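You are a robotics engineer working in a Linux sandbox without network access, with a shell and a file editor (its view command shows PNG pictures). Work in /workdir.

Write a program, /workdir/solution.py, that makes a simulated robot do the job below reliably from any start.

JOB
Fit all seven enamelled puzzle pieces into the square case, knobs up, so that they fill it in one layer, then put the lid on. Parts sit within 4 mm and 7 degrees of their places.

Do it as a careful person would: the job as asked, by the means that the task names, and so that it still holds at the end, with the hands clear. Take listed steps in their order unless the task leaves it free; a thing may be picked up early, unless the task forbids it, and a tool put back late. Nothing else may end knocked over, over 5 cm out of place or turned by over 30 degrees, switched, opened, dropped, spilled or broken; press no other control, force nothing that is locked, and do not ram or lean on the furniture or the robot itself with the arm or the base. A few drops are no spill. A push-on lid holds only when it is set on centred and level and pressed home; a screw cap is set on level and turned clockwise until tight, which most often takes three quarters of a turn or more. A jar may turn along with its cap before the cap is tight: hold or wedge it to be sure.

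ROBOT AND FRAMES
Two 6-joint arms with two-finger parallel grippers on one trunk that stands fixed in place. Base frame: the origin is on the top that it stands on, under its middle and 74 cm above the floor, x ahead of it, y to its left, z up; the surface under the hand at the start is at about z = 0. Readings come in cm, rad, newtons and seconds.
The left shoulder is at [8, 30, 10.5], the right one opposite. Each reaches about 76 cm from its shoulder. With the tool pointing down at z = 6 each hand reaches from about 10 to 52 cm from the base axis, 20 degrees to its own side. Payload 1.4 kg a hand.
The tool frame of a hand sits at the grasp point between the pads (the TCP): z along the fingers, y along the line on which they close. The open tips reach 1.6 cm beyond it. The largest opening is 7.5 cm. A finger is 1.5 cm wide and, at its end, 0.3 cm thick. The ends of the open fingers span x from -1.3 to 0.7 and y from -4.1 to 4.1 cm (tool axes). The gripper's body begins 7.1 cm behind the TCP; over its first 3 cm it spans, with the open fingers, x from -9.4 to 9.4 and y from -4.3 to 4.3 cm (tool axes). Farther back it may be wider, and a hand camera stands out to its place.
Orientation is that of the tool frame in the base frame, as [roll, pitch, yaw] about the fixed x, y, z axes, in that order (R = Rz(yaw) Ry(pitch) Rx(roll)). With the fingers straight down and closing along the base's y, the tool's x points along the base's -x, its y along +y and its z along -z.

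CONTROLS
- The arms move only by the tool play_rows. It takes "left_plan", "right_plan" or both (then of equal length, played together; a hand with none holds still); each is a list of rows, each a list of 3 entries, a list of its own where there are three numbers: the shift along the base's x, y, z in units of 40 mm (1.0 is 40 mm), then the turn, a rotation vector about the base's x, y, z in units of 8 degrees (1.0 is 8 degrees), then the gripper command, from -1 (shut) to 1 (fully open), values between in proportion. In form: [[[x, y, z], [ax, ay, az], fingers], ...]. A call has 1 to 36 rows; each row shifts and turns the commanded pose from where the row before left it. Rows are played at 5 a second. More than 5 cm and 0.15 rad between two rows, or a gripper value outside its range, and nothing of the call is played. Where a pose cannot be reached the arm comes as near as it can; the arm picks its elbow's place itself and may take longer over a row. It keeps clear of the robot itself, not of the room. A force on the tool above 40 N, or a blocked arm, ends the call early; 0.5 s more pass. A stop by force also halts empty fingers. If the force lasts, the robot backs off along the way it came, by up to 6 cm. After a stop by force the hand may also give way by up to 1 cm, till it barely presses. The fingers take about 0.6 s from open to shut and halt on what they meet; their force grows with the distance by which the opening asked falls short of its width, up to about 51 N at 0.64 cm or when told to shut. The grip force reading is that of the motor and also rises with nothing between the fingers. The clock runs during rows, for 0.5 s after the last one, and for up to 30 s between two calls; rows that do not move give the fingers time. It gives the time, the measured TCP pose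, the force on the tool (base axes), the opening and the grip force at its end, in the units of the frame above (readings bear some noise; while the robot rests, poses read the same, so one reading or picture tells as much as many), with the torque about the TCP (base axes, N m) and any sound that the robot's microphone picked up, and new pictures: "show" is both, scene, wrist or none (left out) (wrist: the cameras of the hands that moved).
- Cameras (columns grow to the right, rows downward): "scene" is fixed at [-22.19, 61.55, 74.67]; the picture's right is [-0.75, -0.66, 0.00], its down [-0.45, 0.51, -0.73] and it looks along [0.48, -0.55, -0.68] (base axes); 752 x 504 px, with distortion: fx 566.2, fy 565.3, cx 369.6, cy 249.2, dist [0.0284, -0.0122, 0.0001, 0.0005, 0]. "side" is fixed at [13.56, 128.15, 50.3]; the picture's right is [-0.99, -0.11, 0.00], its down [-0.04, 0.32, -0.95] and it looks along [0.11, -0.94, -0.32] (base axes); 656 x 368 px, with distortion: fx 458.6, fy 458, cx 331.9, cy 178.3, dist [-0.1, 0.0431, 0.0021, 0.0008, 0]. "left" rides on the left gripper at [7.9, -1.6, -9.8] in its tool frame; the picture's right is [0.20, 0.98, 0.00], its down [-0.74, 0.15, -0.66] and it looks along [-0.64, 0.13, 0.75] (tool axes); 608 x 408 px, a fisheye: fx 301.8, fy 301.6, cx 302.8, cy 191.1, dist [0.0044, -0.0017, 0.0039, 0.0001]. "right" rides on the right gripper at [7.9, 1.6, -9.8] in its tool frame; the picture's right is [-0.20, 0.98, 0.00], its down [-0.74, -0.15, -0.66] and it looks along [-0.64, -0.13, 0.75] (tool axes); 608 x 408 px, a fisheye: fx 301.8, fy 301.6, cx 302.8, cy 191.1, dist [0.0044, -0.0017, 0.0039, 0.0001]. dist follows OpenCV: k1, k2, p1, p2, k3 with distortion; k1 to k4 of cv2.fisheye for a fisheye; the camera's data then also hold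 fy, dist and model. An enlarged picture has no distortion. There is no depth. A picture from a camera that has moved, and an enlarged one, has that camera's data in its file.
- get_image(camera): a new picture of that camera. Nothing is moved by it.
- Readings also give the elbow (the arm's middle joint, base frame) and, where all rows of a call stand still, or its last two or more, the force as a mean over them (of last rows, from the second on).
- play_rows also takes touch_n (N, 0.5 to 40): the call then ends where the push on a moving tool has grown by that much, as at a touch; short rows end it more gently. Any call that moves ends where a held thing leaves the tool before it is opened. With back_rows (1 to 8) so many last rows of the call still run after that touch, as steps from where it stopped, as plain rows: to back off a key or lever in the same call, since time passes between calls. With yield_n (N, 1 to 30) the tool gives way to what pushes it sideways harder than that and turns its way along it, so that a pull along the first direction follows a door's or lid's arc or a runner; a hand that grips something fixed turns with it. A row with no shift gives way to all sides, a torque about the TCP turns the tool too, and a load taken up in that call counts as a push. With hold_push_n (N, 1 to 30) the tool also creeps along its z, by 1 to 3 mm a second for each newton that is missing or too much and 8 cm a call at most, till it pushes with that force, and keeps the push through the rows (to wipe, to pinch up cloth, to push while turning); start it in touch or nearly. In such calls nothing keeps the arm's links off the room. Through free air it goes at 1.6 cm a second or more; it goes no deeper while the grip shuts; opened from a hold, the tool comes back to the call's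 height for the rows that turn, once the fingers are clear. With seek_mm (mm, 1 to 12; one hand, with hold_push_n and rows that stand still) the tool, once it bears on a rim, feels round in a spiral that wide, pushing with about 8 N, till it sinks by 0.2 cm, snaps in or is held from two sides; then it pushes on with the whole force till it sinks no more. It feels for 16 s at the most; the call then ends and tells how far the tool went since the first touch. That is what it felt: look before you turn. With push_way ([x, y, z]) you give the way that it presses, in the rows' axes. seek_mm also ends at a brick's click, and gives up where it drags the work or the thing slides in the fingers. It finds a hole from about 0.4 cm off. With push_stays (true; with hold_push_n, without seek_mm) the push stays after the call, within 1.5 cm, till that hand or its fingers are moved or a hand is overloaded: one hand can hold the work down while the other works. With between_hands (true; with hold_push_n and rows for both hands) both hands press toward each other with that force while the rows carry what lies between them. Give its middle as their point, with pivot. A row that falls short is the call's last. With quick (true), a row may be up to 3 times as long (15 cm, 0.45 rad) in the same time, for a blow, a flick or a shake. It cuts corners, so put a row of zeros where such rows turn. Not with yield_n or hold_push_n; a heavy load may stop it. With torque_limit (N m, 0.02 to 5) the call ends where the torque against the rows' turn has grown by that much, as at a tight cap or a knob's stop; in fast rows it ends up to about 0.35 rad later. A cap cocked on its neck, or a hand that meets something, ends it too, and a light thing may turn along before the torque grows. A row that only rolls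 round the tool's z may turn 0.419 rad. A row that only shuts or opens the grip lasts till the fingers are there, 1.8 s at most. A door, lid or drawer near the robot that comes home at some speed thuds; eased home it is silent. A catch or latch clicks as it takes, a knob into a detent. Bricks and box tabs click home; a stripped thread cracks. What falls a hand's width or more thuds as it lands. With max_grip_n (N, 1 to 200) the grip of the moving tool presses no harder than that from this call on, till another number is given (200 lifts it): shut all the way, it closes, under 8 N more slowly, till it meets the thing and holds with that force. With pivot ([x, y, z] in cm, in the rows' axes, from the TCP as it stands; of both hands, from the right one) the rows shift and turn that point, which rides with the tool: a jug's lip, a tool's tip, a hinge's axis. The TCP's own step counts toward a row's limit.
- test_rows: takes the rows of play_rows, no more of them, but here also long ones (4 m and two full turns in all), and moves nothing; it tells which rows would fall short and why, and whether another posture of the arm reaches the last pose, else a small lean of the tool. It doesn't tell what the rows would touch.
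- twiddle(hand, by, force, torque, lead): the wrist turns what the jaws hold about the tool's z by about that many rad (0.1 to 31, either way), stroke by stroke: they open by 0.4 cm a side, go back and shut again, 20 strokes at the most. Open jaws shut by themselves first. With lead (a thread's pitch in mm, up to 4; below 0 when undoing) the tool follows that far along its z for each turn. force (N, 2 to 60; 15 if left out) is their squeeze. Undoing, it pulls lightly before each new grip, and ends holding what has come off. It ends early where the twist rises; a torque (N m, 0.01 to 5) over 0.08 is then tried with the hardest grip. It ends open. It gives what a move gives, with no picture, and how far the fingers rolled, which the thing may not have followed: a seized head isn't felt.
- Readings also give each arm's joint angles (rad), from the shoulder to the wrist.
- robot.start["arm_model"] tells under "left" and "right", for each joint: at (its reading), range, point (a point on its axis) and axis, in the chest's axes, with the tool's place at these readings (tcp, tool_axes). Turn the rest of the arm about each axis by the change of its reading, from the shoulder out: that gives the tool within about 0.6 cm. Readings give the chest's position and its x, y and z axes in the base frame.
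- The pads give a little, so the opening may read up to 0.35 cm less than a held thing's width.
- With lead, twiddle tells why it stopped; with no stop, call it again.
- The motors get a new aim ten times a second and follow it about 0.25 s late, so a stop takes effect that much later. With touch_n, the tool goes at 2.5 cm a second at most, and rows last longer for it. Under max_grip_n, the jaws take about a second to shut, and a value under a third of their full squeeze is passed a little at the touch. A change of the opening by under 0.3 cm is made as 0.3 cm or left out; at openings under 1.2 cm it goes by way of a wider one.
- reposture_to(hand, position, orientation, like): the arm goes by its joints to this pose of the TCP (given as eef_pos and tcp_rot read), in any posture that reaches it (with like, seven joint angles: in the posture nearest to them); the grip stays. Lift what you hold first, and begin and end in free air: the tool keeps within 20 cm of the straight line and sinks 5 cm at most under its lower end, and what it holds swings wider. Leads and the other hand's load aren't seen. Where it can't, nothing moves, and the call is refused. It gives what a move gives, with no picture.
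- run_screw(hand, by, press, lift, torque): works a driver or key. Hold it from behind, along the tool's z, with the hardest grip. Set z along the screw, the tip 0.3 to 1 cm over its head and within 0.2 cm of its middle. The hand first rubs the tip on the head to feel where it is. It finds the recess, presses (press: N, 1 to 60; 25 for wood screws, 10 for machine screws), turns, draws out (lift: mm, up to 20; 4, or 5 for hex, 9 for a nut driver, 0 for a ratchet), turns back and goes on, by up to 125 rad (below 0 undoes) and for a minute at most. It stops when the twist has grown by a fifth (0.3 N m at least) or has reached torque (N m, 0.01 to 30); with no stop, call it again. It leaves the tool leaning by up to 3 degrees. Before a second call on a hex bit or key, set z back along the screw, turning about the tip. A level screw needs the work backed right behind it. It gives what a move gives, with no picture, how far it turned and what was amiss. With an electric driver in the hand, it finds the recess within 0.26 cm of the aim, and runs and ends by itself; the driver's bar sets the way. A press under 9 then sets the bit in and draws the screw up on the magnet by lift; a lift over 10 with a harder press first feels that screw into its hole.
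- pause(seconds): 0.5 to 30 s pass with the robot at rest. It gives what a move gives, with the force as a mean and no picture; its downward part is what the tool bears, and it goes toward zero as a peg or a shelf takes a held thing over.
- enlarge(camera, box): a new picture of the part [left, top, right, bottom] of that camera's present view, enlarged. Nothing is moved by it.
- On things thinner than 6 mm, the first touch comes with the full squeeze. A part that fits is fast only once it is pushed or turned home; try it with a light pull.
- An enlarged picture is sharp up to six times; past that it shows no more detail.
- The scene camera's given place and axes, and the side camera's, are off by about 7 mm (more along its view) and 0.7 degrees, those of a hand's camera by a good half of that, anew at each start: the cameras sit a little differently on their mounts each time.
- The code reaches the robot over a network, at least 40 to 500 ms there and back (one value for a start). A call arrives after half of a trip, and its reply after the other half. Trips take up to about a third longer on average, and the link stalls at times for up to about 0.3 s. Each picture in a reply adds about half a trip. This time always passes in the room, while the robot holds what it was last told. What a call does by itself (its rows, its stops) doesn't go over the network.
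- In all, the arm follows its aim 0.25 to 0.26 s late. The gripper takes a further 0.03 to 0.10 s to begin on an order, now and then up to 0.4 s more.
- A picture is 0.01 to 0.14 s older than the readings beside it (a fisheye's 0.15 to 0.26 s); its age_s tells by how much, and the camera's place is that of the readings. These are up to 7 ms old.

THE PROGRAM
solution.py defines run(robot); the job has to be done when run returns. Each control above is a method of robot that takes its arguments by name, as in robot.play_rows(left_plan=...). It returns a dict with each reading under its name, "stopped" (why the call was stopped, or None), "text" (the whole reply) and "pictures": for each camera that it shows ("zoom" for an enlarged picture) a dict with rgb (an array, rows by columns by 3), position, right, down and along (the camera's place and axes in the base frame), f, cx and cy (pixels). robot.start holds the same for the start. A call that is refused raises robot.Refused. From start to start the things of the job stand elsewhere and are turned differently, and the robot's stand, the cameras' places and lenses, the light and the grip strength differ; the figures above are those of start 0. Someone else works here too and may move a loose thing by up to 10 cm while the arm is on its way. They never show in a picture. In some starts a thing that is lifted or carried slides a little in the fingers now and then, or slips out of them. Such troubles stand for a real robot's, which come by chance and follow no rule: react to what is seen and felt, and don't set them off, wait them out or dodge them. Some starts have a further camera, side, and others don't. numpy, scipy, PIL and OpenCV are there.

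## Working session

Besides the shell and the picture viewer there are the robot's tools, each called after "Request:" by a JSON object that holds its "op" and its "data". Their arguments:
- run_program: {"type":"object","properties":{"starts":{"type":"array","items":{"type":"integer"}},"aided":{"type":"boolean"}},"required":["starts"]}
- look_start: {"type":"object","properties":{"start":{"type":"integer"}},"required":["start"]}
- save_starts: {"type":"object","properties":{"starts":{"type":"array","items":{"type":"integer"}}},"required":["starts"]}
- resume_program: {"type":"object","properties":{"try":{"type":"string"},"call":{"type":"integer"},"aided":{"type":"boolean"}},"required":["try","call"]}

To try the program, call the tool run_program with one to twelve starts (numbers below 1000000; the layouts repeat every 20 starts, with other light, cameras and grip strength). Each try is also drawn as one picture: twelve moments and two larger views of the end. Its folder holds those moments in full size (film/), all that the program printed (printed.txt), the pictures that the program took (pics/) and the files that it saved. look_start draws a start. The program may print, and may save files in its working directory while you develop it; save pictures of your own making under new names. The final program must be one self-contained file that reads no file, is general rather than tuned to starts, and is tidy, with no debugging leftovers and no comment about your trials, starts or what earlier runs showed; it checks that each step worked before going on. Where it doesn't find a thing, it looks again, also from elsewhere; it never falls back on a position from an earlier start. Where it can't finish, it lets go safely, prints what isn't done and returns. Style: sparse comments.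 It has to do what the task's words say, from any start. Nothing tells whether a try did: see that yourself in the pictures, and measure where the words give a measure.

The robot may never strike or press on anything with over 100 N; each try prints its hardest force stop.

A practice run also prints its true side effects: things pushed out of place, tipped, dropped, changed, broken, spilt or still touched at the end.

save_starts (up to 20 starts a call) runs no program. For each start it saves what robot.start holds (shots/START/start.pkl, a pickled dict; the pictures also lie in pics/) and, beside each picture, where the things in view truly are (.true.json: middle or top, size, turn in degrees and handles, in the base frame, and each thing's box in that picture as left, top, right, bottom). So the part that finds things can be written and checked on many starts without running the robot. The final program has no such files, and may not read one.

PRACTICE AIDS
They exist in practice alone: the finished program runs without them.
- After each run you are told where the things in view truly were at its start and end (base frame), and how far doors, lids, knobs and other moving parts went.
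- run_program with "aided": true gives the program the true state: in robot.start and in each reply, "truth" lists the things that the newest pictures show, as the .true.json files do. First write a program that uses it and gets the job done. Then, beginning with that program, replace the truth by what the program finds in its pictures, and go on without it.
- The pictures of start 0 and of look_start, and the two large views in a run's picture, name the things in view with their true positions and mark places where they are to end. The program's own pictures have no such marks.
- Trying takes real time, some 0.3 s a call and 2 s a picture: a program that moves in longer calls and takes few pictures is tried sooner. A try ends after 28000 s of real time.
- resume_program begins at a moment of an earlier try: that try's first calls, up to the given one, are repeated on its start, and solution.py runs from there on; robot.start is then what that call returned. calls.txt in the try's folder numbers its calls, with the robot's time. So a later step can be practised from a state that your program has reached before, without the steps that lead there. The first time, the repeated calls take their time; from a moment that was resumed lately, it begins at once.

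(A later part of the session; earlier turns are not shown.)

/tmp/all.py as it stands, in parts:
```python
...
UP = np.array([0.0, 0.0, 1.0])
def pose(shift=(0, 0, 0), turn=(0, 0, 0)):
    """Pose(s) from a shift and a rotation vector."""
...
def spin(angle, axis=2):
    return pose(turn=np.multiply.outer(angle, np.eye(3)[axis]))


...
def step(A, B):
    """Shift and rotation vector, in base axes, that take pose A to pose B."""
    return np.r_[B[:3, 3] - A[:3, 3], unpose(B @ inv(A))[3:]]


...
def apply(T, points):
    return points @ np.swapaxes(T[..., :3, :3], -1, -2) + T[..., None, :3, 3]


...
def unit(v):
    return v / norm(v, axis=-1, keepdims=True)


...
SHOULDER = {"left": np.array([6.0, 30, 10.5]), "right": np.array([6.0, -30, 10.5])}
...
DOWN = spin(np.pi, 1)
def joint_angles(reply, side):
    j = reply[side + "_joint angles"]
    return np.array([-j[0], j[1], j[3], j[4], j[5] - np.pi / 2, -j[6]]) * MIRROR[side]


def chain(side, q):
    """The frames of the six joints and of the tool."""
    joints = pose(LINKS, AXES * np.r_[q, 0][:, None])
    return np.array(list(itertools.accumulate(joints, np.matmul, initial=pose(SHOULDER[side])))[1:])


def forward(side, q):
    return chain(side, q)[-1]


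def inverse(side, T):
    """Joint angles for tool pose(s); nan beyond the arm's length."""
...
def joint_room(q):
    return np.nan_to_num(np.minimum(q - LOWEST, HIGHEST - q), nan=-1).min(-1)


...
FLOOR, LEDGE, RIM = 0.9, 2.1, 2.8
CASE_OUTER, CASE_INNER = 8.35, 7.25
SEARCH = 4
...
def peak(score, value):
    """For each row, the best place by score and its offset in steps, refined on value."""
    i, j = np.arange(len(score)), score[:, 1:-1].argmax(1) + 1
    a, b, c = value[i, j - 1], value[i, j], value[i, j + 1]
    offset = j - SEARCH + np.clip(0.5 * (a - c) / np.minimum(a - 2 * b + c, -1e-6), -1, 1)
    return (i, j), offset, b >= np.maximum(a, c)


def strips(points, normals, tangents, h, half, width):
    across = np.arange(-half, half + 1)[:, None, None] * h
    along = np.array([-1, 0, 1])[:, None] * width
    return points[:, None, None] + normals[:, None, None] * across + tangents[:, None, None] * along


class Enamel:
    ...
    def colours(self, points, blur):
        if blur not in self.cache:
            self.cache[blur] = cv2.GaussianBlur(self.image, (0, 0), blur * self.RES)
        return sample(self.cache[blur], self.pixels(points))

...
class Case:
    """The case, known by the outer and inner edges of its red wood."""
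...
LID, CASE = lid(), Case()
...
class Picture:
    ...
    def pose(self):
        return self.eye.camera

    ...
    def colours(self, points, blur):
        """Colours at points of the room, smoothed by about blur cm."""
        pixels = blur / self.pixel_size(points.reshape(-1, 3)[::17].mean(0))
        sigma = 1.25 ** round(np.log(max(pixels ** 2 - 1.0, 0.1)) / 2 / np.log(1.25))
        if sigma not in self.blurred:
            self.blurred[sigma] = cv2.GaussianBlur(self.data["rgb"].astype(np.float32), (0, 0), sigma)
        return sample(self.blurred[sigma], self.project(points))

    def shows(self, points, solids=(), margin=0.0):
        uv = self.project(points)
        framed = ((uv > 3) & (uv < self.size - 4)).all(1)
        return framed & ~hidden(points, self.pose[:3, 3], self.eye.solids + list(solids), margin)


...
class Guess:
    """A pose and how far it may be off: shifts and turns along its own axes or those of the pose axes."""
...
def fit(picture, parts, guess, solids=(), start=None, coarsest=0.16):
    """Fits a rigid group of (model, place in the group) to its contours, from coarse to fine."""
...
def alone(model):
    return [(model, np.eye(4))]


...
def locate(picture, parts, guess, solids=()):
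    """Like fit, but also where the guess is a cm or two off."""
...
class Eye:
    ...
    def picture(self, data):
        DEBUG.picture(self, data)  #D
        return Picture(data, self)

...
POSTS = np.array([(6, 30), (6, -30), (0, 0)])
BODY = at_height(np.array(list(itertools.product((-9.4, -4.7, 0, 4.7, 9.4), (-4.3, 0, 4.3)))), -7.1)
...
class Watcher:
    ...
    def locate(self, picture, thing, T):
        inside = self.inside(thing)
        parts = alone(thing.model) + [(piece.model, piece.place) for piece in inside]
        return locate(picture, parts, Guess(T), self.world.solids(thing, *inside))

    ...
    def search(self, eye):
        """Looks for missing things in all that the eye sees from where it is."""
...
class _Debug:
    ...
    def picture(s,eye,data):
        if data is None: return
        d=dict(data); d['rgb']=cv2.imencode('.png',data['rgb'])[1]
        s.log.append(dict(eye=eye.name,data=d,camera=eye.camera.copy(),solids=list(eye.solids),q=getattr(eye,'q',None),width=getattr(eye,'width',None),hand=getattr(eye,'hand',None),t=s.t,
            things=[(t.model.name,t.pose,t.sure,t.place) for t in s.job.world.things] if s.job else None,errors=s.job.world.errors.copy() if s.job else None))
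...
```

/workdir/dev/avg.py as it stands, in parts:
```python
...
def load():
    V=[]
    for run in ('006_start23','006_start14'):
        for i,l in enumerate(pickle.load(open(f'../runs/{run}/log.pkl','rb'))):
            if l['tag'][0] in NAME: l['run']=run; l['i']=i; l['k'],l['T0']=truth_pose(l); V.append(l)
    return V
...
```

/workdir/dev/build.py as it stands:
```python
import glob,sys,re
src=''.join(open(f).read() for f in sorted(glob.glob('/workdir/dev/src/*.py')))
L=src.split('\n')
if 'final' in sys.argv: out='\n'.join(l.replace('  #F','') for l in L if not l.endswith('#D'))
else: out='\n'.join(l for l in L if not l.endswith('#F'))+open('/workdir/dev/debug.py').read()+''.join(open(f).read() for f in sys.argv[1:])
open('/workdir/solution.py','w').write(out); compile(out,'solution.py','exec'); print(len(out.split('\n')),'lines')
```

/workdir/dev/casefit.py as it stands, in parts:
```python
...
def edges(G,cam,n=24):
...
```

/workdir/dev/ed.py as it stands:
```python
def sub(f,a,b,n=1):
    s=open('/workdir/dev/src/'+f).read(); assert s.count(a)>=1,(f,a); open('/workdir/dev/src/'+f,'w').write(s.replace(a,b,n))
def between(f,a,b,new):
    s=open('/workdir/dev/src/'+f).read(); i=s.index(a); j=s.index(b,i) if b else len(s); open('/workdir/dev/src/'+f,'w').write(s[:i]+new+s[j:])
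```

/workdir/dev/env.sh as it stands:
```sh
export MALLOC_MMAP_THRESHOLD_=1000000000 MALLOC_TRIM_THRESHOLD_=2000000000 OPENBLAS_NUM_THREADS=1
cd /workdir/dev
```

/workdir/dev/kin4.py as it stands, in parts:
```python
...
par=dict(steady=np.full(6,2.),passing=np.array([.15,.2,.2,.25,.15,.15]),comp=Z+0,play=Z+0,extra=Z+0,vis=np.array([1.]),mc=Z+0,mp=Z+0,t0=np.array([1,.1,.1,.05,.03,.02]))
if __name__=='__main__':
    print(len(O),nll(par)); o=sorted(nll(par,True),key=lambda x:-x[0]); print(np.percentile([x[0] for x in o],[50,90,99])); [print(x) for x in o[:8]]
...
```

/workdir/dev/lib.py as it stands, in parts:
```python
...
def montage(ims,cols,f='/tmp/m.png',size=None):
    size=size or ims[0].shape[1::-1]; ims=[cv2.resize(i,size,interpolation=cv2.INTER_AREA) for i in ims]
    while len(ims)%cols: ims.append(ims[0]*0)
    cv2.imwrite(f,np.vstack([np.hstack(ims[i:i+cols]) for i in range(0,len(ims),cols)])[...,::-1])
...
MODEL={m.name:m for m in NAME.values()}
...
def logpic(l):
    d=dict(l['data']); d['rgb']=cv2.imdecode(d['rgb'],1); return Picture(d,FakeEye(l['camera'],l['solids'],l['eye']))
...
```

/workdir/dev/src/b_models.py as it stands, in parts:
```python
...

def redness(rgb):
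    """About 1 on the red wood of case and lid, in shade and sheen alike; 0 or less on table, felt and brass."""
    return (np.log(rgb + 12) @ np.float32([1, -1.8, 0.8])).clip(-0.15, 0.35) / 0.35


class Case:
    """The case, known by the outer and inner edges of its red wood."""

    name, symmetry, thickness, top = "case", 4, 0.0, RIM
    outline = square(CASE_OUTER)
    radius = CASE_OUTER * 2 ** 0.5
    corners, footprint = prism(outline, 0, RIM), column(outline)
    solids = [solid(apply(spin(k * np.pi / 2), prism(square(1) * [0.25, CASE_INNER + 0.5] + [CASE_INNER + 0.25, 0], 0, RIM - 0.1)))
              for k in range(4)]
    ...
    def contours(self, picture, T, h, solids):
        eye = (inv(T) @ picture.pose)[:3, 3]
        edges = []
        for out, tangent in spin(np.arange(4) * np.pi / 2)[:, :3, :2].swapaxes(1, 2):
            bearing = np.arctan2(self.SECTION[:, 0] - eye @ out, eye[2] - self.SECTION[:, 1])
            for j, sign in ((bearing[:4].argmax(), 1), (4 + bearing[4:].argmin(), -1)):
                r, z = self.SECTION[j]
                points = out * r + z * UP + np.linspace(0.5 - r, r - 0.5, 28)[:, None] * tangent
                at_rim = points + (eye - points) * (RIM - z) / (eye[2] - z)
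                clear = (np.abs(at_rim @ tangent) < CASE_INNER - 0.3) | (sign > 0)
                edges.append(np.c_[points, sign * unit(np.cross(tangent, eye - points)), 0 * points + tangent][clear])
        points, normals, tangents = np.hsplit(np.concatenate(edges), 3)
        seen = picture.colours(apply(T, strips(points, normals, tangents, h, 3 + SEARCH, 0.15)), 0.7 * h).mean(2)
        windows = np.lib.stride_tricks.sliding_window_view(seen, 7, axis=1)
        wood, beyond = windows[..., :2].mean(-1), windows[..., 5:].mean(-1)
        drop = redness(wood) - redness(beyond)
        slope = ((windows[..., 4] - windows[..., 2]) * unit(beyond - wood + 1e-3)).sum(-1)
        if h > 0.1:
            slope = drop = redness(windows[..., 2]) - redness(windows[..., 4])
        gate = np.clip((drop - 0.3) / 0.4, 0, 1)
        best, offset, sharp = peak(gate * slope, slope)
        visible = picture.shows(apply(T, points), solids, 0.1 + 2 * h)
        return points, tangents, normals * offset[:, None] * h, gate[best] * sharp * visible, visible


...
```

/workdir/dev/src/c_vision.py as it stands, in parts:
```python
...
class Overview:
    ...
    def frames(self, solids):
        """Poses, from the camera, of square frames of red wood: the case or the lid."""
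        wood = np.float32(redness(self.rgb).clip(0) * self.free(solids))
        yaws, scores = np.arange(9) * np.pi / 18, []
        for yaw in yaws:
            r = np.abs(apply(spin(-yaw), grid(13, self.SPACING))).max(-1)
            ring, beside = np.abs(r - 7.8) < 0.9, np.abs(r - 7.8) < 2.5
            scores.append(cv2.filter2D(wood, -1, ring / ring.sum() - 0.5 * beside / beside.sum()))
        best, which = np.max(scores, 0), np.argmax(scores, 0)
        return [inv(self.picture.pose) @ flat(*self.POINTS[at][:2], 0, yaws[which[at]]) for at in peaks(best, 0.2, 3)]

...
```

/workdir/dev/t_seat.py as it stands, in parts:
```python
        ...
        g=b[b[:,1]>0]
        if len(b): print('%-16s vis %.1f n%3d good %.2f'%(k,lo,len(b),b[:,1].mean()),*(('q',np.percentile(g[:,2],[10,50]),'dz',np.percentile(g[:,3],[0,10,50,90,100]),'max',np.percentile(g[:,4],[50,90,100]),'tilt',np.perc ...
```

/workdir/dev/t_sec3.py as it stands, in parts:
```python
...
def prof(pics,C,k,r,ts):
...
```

View /tmp/m.png

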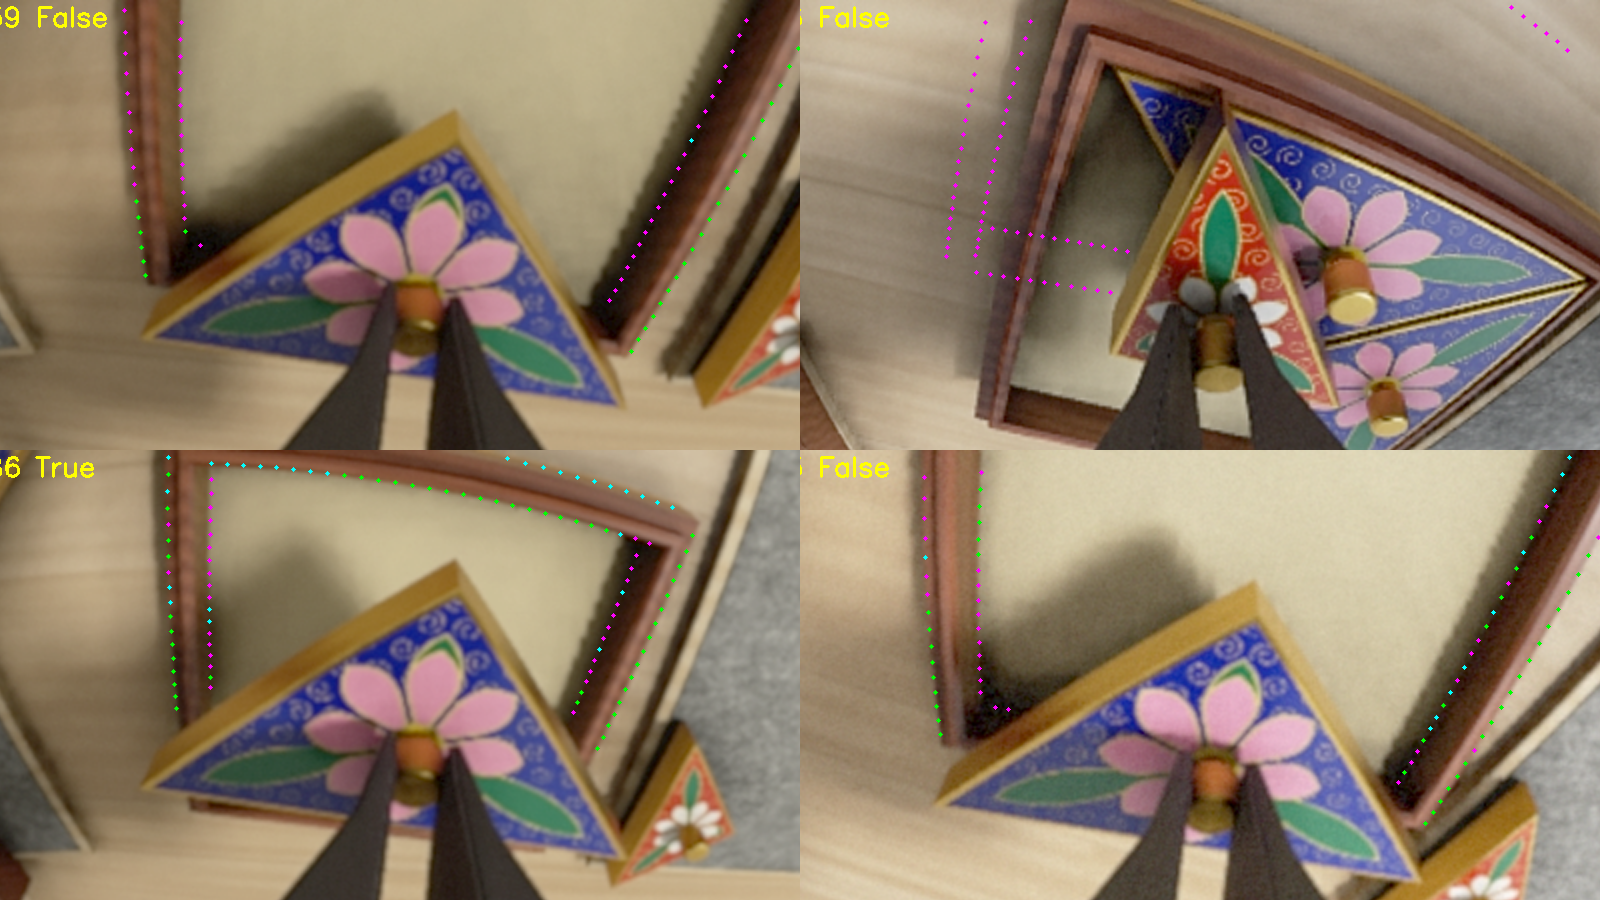

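```bash
. /workdir/dev/env.sh; cat > mkcase.py <<'E'
from lib import *
out=[]
for run in ('021','022','023'):
  for d in sorted(glob.glob(f'/workdir/runs/{run}*')):
    try: L=pickle.load(open(d+'/log.pkl','rb'))
    except OSError: continue
    name=d.split('/')[-1]; seen=set()
    for line in open(d+'/notes.txt'):
        w=line.split()
        if len(w)>4 and w[2]=='track' and w[3]=='case':
            i=int(w[1][1:]); l=L[i]
            if i in seen or l['things'][0][1] is None: continue
            seen.add(i); out.append(dict(run=name,i=i,l=l,good=w[4],q=float(w[5])))
pickle.dump(out,open('/tmp/case.pkl','wb')); print(len(out))
E
python mkcase.py
cat > cbench.py <<'E'
from lib import *
import collections
def setup(c):
    l=c['l']; p=logpic(l); th=[(MODEL[n],T,s,pl) for n,T,s,pl in l['things']]
    sol=[s@inv(T) for m,T,su,pl in th[1:] if su and pl is None for s in m.solids]
    return p,alone(CASE)+[(m,pl) for m,T,s,pl in th if pl is not None],th[0][1],sol
C=pickle.load(open('/tmp/case.pkl','rb'))
E
cat > t_cc.py <<'E'
from cbench import *
R=[]
for c in C:
    p,parts,T,sol=setup(c)
    if len(parts)>3: continue
    f=locate(p,parts,Guess(T),sol)
    if f.quality<.3: continue
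    T=f.pose; h=.08
    eye = (inv(T) @ p.pose)[:3, 3]; edges=[]; S=CASE.SECTION
    for out, tangent in spin(np.arange(4) * np.pi / 2)[:, :3, :2].swapaxes(1, 2):
        bearing = np.arctan2(S[:, 0] - eye @ out, eye[2] - S[:, 1])
        for j, sign in ((bearing[:4].argmax(), 1), (4 + bearing[4:].argmin(), -1)):
            r, z = S[j]
            points = out * r + z * UP + np.linspace(0.5 - r, r - 0.5, 28)[:, None] * tangent
            at_rim = points + (eye - points) * (RIM - z) / (eye[2] - z)
            clear = (np.abs(at_rim @ tangent) < CASE_INNER - 0.3) | (sign > 0)
            edges.append(np.c_[points, sign * unit(np.cross(tangent, eye - points)), 0 * points + tangent,j+0*points[:,0]][clear])
    points, normals, tangents,j = np.hsplit(np.concatenate(edges), [3,6,9])
    seen = p.colours(apply(T, strips(points, normals, tangents, h, 7, 0.15)), 0.7 * h).mean(2)
    vis=p.shows(apply(T,points),sol+[s@inv(T@pl) for m,pl in parts[1:] for s in m.solids],.3)
    R+=[(c['run'],c['i'],int(a),s) for a,s,v in zip(j[:,0],seen,vis) if v]
pickle.dump(R,open('/tmp/prof.pkl','wb')); print(len(R),collections.Counter(r[2] for r in R))
E
time python t_cc.py
cat > t_cc2.py <<'E'
from lib import *
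R=pickle.load(open('/tmp/prof.pkl','rb')); ims=[]
for j in (0,1,2,3,4,5,6):
    a=np.array([r[3] for r in R if r[2]==j])
    if len(a)<20: continue
    k=np.linspace(0,len(a)-1,380).astype(int)
    ims.append(cv2.resize((255*(a[k]/255)**.6).astype(np.uint8),(240,760),interpolation=cv2.INTER_NEAREST)); 
    raw=lambda c: np.log(c+12)@[1,-1.8,.8]
    print(j,len(a),'wood',np.percentile(raw(a[:,4:6].mean(1)),[2,10,50,90]),'beyond',np.percentile(raw(a[:,9:11].mean(1)),[10,50,90,98]),'drop',np.percentile(raw(a[:,4:6].mean(1))-raw(a[:,9:11].mean(1)),[2,10,25,50]))
montage(ims,len(ims))
E
python t_cc2.py
```

```text
417
13631 Counter({1: 5762, 6: 4302, 0: 1784, 5: 1500, 3: 283})
0 1784 wood [-0.01  0.08  0.2   0.32] beyond [-0.15 -0.05  0.05  0.12] drop [0.03 0.11 0.18 0.26]
1 5762 wood [0.01 0.11 0.25 0.33] beyond [-0.09 -0.05 -0.01  0.1 ] drop [0.05 0.13 0.23 0.31]
3 283 wood [0.04 0.12 0.25 0.32] beyond [-0.12 -0.09 -0.04  0.02] drop [0.11 0.19 0.28 0.36]
5 1500 wood [0.05 0.17 0.27 0.34] beyond [-0.17 -0.12  0.01  0.22] drop [-0.02  0.22  0.29  0.39]
6 4302 wood [-0.13 -0.07  0.12  0.31] beyond [-0.18 -0.13 -0.04  0.04] drop [-0.01  0.06  0.11  0.23]
real	0m35.254s
user	0m34.713s
sys	0m0.562s
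```

View /tmp/m.png

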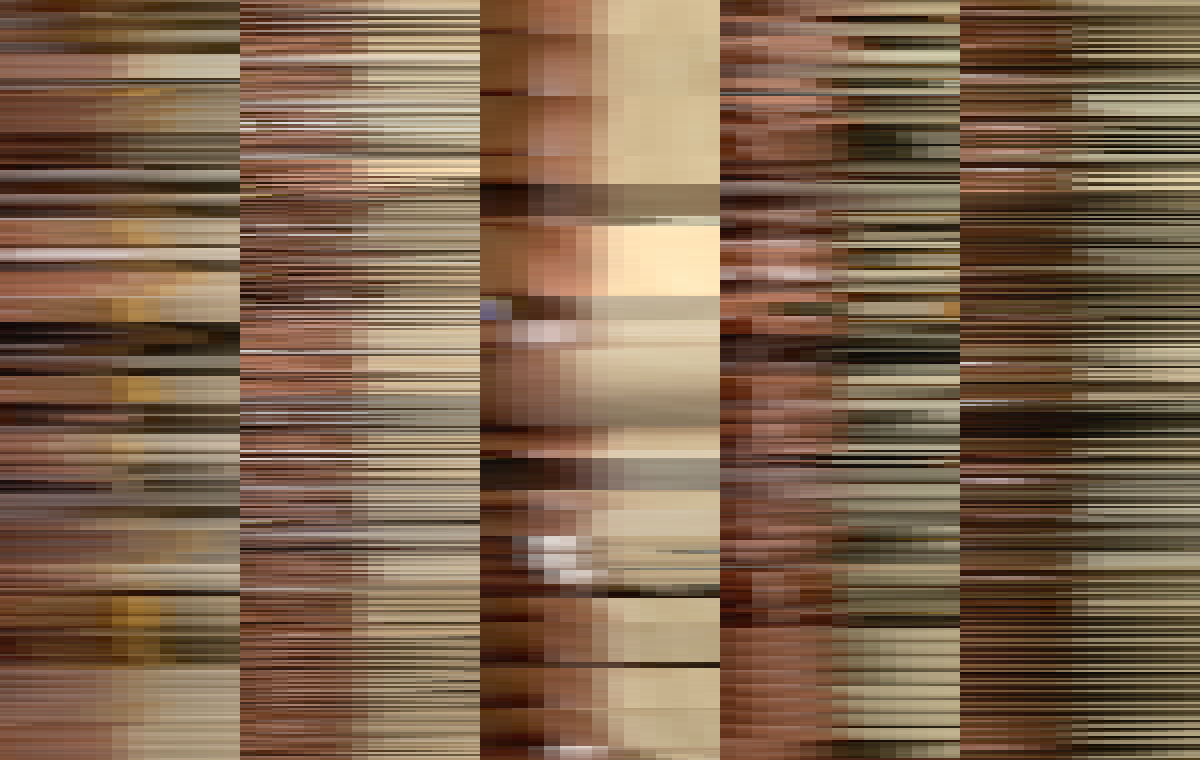

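```bash
. /workdir/dev/env.sh; cat > t_cc3.py <<'E'
from cbench import *
import lib
R=pickle.load(open('/tmp/prof.pkl','rb'))
A={j:np.array([r[3] for r in R if r[2]==j]) for j in (0,1,5,6)}
for off in (12,6,3):
 for b in (.8,.6,.4,.2,0):
  raw=lambda c: np.log(c+off)@[1,-1-b,b]
  s='off %2d b %.1f '%(off,b)
  for j,a in A.items():
    true=raw(a[:,4:6].mean(1))-raw(a[:,9:11].mean(1)); fb=raw(a[:,9:11].mean(1))-raw(a[:,13:15].mean(1)); fw=raw(a[:,0:2].mean(1))-raw(a[:,4:6].mean(1))
    s+='| %d %.2f %.2f  fb %.2f fw %.2f '%(j,*np.percentile(true,[10,50]),np.percentile(fb,95),np.percentile(fw,90))
  print(s)
for b in (.8,.4,.2,0):
  raw=lambda c: np.log(c+8)@[1,-1-b,b]
  print(b,[ (np.percentile(raw(a[:,4:6].mean(1)),[5,25,50]).round(2).tolist(),np.percentile(raw(a[:,9:11].mean(1)),[10,50,90]).round(2).tolist()) for a in A.values()])
E
python t_cc3.py
```

```text
off 12 b 0.8 | 0 0.11 0.26  fb 0.12 fw 0.24 | 1 0.13 0.31  fb 0.07 fw 0.14 | 5 0.22 0.39  fb 0.19 fw 0.24 | 6 0.06 0.23  fb 0.14 fw 0.21 
off 12 b 0.6 | 0 0.12 0.23  fb 0.13 fw 0.22 | 1 0.11 0.30  fb 0.07 fw 0.14 | 5 0.20 0.38  fb 0.15 fw 0.25 | 6 0.08 0.24  fb 0.11 fw 0.19 
off 12 b 0.4 | 0 0.11 0.20  fb 0.14 fw 0.20 | 1 0.10 0.29  fb 0.07 fw 0.15 | 5 0.17 0.38  fb 0.13 fw 0.26 | 6 0.11 0.24  fb 0.09 fw 0.18 
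off 12 b 0.2 | 0 0.08 0.19  fb 0.16 fw 0.18 | 1 0.08 0.29  fb 0.07 fw 0.16 | 5 0.15 0.37  fb 0.12 fw 0.26 | 6 0.11 0.24  fb 0.08 fw 0.18 
off 12 b 0.0 | 0 0.04 0.18  fb 0.20 fw 0.16 | 1 0.07 0.28  fb 0.07 fw 0.18 | 5 0.12 0.36  fb 0.11 fw 0.27 | 6 0.12 0.25  fb 0.09 fw 0.18 
off  6 b 0.8 | 0 0.12 0.29  fb 0.13 fw 0.29 | 1 0.14 0.33  fb 0.08 fw 0.16 | 5 0.24 0.43  fb 0.19 fw 0.30 | 6 0.04 0.24  fb 0.16 fw 0.26 
off  6 b 0.6 | 0 0.13 0.26  fb 0.14 fw 0.26 | 1 0.12 0.32  fb 0.07 fw 0.17 | 5 0.21 0.43  fb 0.18 fw 0.31 | 6 0.08 0.26  fb 0.13 fw 0.23 
off  6 b 0.4 | 0 0.12 0.23  fb 0.16 fw 0.24 | 1 0.11 0.32  fb 0.08 fw 0.19 | 5 0.18 0.42  fb 0.16 fw 0.33 | 6 0.12 0.28  fb 0.11 fw 0.21 
off  6 b 0.2 | 0 0.09 0.22  fb 0.18 fw 0.22 | 1 0.09 0.32  fb 0.08 fw 0.21 | 5 0.14 0.40  fb 0.15 fw 0.36 | 6 0.14 0.30  fb 0.10 fw 0.21 
off  6 b 0.0 | 0 0.04 0.21  fb 0.22 fw 0.21 | 1 0.07 0.32  fb 0.09 fw 0.25 | 5 0.12 0.39  fb 0.15 fw 0.37 | 6 0.14 0.31  fb 0.11 fw 0.21 
off  3 b 0.8 | 0 0.12 0.31  fb 0.13 fw 0.35 | 1 0.14 0.34  fb 0.08 fw 0.16 | 5 0.25 0.45  fb 0.20 fw 0.34 | 6 0.02 0.22  fb 0.17 fw 0.29 
off  3 b 0.6 | 0 0.13 0.28  fb 0.15 fw 0.31 | 1 0.13 0.34  fb 0.07 fw 0.18 | 5 0.23 0.45  fb 0.20 fw 0.36 | 6 0.07 0.27  fb 0.14 fw 0.26 
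off  3 b 0.4 | 0 0.13 0.25  fb 0.17 fw 0.28 | 1 0.11 0.34  fb 0.08 fw 0.21 | 5 0.18 0.44  fb 0.18 fw 0.40 | 6 0.12 0.30  fb 0.12 fw 0.23 
off  3 b 0.2 | 0 0.09 0.23  fb 0.20 fw 0.26 | 1 0.09 0.34  fb 0.09 fw 0.25 | 5 0.14 0.42  fb 0.17 fw 0.43 | 6 0.15 0.33  fb 0.12 fw 0.23 
off  3 b 0.0 | 0 0.04 0.22  fb 0.24 fw 0.26 | 1 0.07 0.34  fb 0.10 fw 0.30 | 5 0.10 0.41  fb 0.19 fw 0.45 | 6 0.16 0.36  fb 0.14 fw 0.23 
0.8 [([0.03, 0.12, 0.21], [-0.19, -0.06, 0.03]), ([0.05, 0.21, 0.26], [-0.1, -0.06, -0.01]), ([0.13, 0.24, 0.28], [-0.19, -0.14, 0.01]), ([-0.13, -0.03, 0.11], [-0.21, -0.15, -0.07])]
0.4 [([0.2, 0.29, 0.34], [0.06, 0.1, 0.22]), ([0.1, 0.31, 0.38], [0.03, 0.07, 0.11]), ([0.19, 0.35, 0.42], [-0.03, 0.0, 0.14]), ([0.09, 0.19, 0.29], [-0.03, 0.01, 0.07])]
0.2 [([0.24, 0.36, 0.42], [0.12, 0.2, 0.33]), ([0.12, 0.36, 0.44], [0.07, 0.13, 0.19]), ([0.22, 0.4, 0.49], [0.04, 0.07, 0.23]), ([0.18, 0.29, 0.38], [0.03, 0.09, 0.16])]
0 [([0.26, 0.43, 0.51], [0.17, 0.31, 0.45]), ([0.15, 0.41, 0.5], [0.12, 0.19, 0.28]), ([0.27, 0.45, 0.55], [0.1, 0.15, 0.31]), ([0.25, 0.38, 0.47], [0.09, 0.17, 0.26])]
```

```bash
. /workdir/dev/env.sh; cat > t_cc4.py <<'E'
from cbench import *
import lib
P={}
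def red2(rgb): return (np.log(rgb+P['off'])@np.float32([1,-1-P['b'],P['b']])).clip(P['lo'],P['hi'])
def contours(self, picture, T, h, solids):
        eye = (inv(T) @ picture.pose)[:3, 3]
        edges = []
        for out, tangent in spin(np.arange(4) * np.pi / 2)[:, :3, :2].swapaxes(1, 2):
            bearing = np.arctan2(self.SECTION[:, 0] - eye @ out, eye[2] - self.SECTION[:, 1])
            for j, sign in ((bearing[:4].argmax(), 1), (4 + bearing[4:].argmin(), -1)):
                r, z = self.SECTION[j]
                points = out * r + z * UP + np.linspace(0.5 - r, r - 0.5, 28)[:, None] * tangent
                at_rim = points + (eye - points) * (RIM - z) / (eye[2] - z)
                clear = (np.abs(at_rim @ tangent) < CASE_INNER - 0.3) | (sign > 0)
                edges.append(np.c_[points, sign * unit(np.cross(tangent, eye - points)), 0 * points + tangent][clear])
        points, normals, tangents = np.hsplit(np.concatenate(edges), 3)
        seen = picture.colours(apply(T, strips(points, normals, tangents, h, 3 + SEARCH, 0.15)), 0.7 * h).mean(2)
        windows = np.lib.stride_tricks.sliding_window_view(seen, 7, axis=1)
        wood, beyond = windows[..., :2].mean(-1), windows[..., 5:].mean(-1)
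        drop = red2(wood) - red2(beyond)
        slope = ((windows[..., 4] - windows[..., 2]) * unit(beyond - wood + 1e-3)).sum(-1)
        if h > 0.1:
            slope = drop = red2(windows[..., 2]) - red2(windows[..., 4])
        gate = np.clip((drop - P['g0']) / (P['g1']-P['g0']), 0, 1)
        best, offset, sharp = peak(gate * slope, slope)
        visible = picture.shows(apply(T, points), solids, 0.1 + 2 * h)
        return points, tangents, normals * offset[:, None] * h, gate[best] * sharp * visible, visible
Case.contours=contours
CC=[c for c in C if len(setup(c)[1])<=3][::2]; print(len(CC))
def ev(**k):
    P.update(k); rng=np.random.default_rng(0); R=[]; poses=[]
    for c in CC:
        p,parts,T,sol=setup(c); parts=parts[:1]; sol=sol+[s@inv(T@pl) for m,pl in setup(c)[1][1:] for s in m.solids]
        f=fit(p,parts,Guess(T),sol)
        g=fit(p,parts,Guess(T@pose(rng.normal(size=3)*.25,rng.normal(size=3)*.015)),sol)
        a=rng.uniform(0,6.3); b=fit(p,parts,Guess(T@pose([3.5*np.cos(a),3.5*np.sin(a),0],[0,0,rng.normal()*.1])),sol)
        R.append([f.good,f.quality,norm(step(f.pose,g.pose)[:3]),b.quality,b.good]); poses.append(f.pose)
    R=np.array(R,float); print(k,'good %.2f'%R[:,0].mean(),'q',np.percentile(R[:,1],[5,10,25,50]),'rep',np.percentile(R[:,2],[50,75,90]),'false q',np.percentile(R[:,3],[50,90,100]),R[:,4].sum(),flush=True)
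    return R,poses
if __name__=='__main__':
  ev(off=12,b=.8,lo=-.15,hi=.35,g0=.105,g1=.245)
  ev(off=8,b=.4,lo=0,hi=.42,g0=.08,g1=.2)
  ev(off=8,b=.4,lo=0,hi=.42,g0=.05,g1=.15)
  ev(off=8,b=.5,lo=-.05,hi=.36,g0=.05,g1=.17)
  ev(off=6,b=.4,lo=0,hi=.35,g0=.04,g1=.14)
E
time python t_cc4.py
```

```text
71
{'off': 12, 'b': 0.8, 'lo': -0.15, 'hi': 0.35, 'g0': 0.105, 'g1': 0.245} good 0.72 q [0.36 0.39 0.53 0.68] rep [0.13 0.28 0.77] false q [0.01 0.28 0.51] 0.0
{'off': 8, 'b': 0.4, 'lo': 0, 'hi': 0.42, 'g0': 0.08, 'g1': 0.2} good 0.75 q [0.49 0.54 0.58 0.7 ] rep [0.08 0.25 0.56] false q [0.01 0.33 0.5 ] 0.0
{'off': 8, 'b': 0.4, 'lo': 0, 'hi': 0.42, 'g0': 0.05, 'g1': 0.15} good 0.76 q [0.43 0.53 0.6  0.74] rep [0.09 0.28 0.71] false q [0.03 0.32 0.51] 0.0
{'off': 8, 'b': 0.5, 'lo': -0.05, 'hi': 0.36, 'g0': 0.05, 'g1': 0.17} good 0.75 q [0.43 0.53 0.6  0.76] rep [0.08 0.26 0.65] false q [0.02 0.3  0.51] 0.0
{'off': 6, 'b': 0.4, 'lo': 0, 'hi': 0.35, 'g0': 0.04, 'g1': 0.14} good 0.79 q [0.52 0.54 0.62 0.75] rep [0.1  0.25 0.52] false q [0.03 0.32 0.53] 0.0
real	1m8.046s
user	1m6.093s
sys	0m1.643s
```

```bash
. /workdir/dev/env.sh; cp -r src src_old5; cat > /tmp/e.py <<'E'
from ed import *
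between('b_models.py','def redness(rgb):','class Case:','''def redness(rgb, blue):
    """About 1 on the red wood of case and lid, in shade and sheen alike; the weight of blue sets it apart from tans."""
    return (np.log(rgb + 8) @ np.float32([1, -1 - blue, blue])).clip(0, 0.35) / 0.35


''')
sub('b_models.py','drop = redness(wood) - redness(beyond)','drop = redness(wood, 0.4) - redness(beyond, 0.4)')
sub('b_models.py','redness(windows[..., 2]) - redness(windows[..., 4])','redness(windows[..., 2], 0.4) - redness(windows[..., 4], 0.4)')
sub('b_models.py','gate = np.clip((drop - 0.3) / 0.4, 0, 1)','gate = np.clip((drop - 0.12) / 0.3, 0, 1)')
sub('c_vision.py','redness(self.rgb).clip(0) * self.free','redness(self.rgb, 0.8) * self.free')
E
PYTHONPATH=. python /tmp/e.py
cat > probe3.py <<'E'

def run(robot):
    import pickle,re
    side='left'; q0=joint_angles(robot.start,side); H0=forward(side,q0); out=[]
    def rows(ps):
        return [[(d[:3]/4).tolist(),(np.degrees(d[3:])/8).tolist(),1.0] for d in (step(a,b) for a,b in zip(ps,ps[1:]))]
    for bearing in (0,-90,-130,70):
      for z in (3.7,12):
        for lean in (0,28):
          for turn in range(-120,121,30):
            if bearing and (turn%60 or lean): continue
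            def at(r,b=bearing,t=turn,l=lean): 
                b=np.radians(b); return pose(SHOULDER[side]*[1,1,0]+[r*np.cos(b),r*np.sin(b),z])@spin(b+np.radians(t))@spin(np.radians(l),1)@DOWN
            ps=[H0,at(24,0,0,0),at(24,bearing/2,0,0),at(20,bearing,0,0),at(20,bearing,turn/2,0)]+[at(r) for r in range(20,2,-1)]
            try: t=robot.test_rows(left_plan=rows(ps))['text']
            except robot.Refused as e: t='REFUSED '+str(e)
            out.append((bearing,z,lean,turn,ps,t))
    pickle.dump(out,open('probe.pkl','wb')); print(out[0][-1]); print(out[3][-1])
E
python build.py probe3.py
```

```text
1568 lines
```

Request:
{"op": "run_program", "data": {"starts": [227], "aided": true}}

```text
start 227: the program ran to its end; ended at 6 s after 66 calls; force stops 0; side effects: none; picture: runs/024_start227/film.png
truly, at the start (base frame, cm): square case middle [27.8, 20.3, 1.4], turned -95.0 degrees; large triangle middle [26.7, 44.6, 2.6], turned 36.0 degrees; large triangle middle [11.8, 60.8, 2.3], turned -159.0 degrees; medium triangle middle [33.7, 34.6, 2.6], turned -2.0 degrees; square block middle [40.7, 54.5, 2.3], turned 10.0 degrees; slanted block middle [14.2, 37.3, 2.6], turned -88.0 degrees; small triangle middle [20.3, -14.7, 2.6], turned 48.0 degrees; small triangle middle [0.4, -13.5, 1.7], turned 140.0 degrees; enamelled lid middle [36.9, -10.9, 3.5], turned -81.0 degrees; puzzle board middle [25.5, 45.0, 0.5], turned -90.0 degrees; lid board middle [29.6, -11.7, 0.5], turned -81.0 degrees; large petal middle [25.3, 62.5, -33.8], turned 0.0 degrees
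truly, at the end (base frame, cm): square case middle [27.8, 20.3, 1.4], turned -95.0 degrees; large triangle middle [26.7, 44.6, 2.6], turned 36.0 degrees; large triangle middle [11.8, 60.8, 2.3], turned -159.0 degrees; medium triangle middle [33.7, 34.6, 2.6], turned -2.0 degrees; square block middle [40.7, 54.5, 2.3], turned 10.0 degrees; slanted block middle [14.2, 37.3, 2.6], turned -88.0 degrees; small triangle middle [20.3, -14.7, 2.6], turned 48.0 degrees; small triangle middle [0.4, -13.5, 1.7], turned 140.0 degrees; enamelled lid middle [36.9, -10.9, 3.5], turned -81.0 degrees; puzzle board middle [25.5, 45.0, 0.5], turned -90.0 degrees; lid board middle [29.6, -11.7, 0.5], turned -81.0 degrees; large petal middle [25.3, 62.5, -33.8], turned 0.0 degrees
left hand would fall short: row 10, 11, 12, 13, 14, 15, 16, 17, 18, 19, 20, 21, 22 (row 10: the arm would meet the robot's body; short by 0.4 cm and 0.0 rad; no clear posture reaches the last pose from here)
left hand would fall short: row 11, 12, 13, 14, 15, 16, 17, 18, 19, 20, 21, 22 (row 11: the arm would meet the robot's body; short by 1.2 cm and 0.0 rad; no clear posture reaches the last pose from here)
```

```bash
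. /workdir/dev/env.sh; python build.py; cat > /tmp/p.py <<'E'
from lib import *
import re
for b,z,lean,turn,ps,t in pickle.load(open('/workdir/runs/024_start227/probe.pkl','rb')):
    m=re.search(r'row (\d+): ([^;]*); short by ([\d.]+)',t)
    if not m: print(b,z,lean,turn,t[:100]); continue
    k=int(m[1]); H=ps[k]; q=inverse('left',H); F=chain('left',np.nan_to_num(q))
    body=apply(H,BODY[[0,2,6,8,12,14]]); cam=apply(H,np.array([[7.9,-1.6,-9.8]]))[0]
    print('b%4d z%4.1f l%2d t%4d row %2d r %.0f'%(b,z,lean,turn,k,norm(H[:2,3]-[6,30])),m[2][:40].ljust(40),m[3],'body %.1f'%norm(body[:,None,:2]-POSTS,axis=-1).min(),'cam %.1f'%norm(cam[:2]-[6,30]),'wrist',(norm(F[3:6,:2,3]-[6,30],axis=1)),q,'%.2f'%joint_room(q))
E
PYTHONPATH=. python /tmp/p.py
```

```text
1550 linesTraceback (most recent call last):
  File "/tmp/p.py", line 1, in <module>
    from lib import *
  File "/workdir/dev/lib.py", line 5, in <module>
    exec(compile(_src,'/tmp/all.py','exec'))
    ~~~~^^^^^^^^^^^^^^^^^^^^^^^^^^^^^^^^^^^^
  File "/tmp/all.py", line 9, in <module>
    import cv2
ModuleNotFoundError: No module named 'cv2'
```

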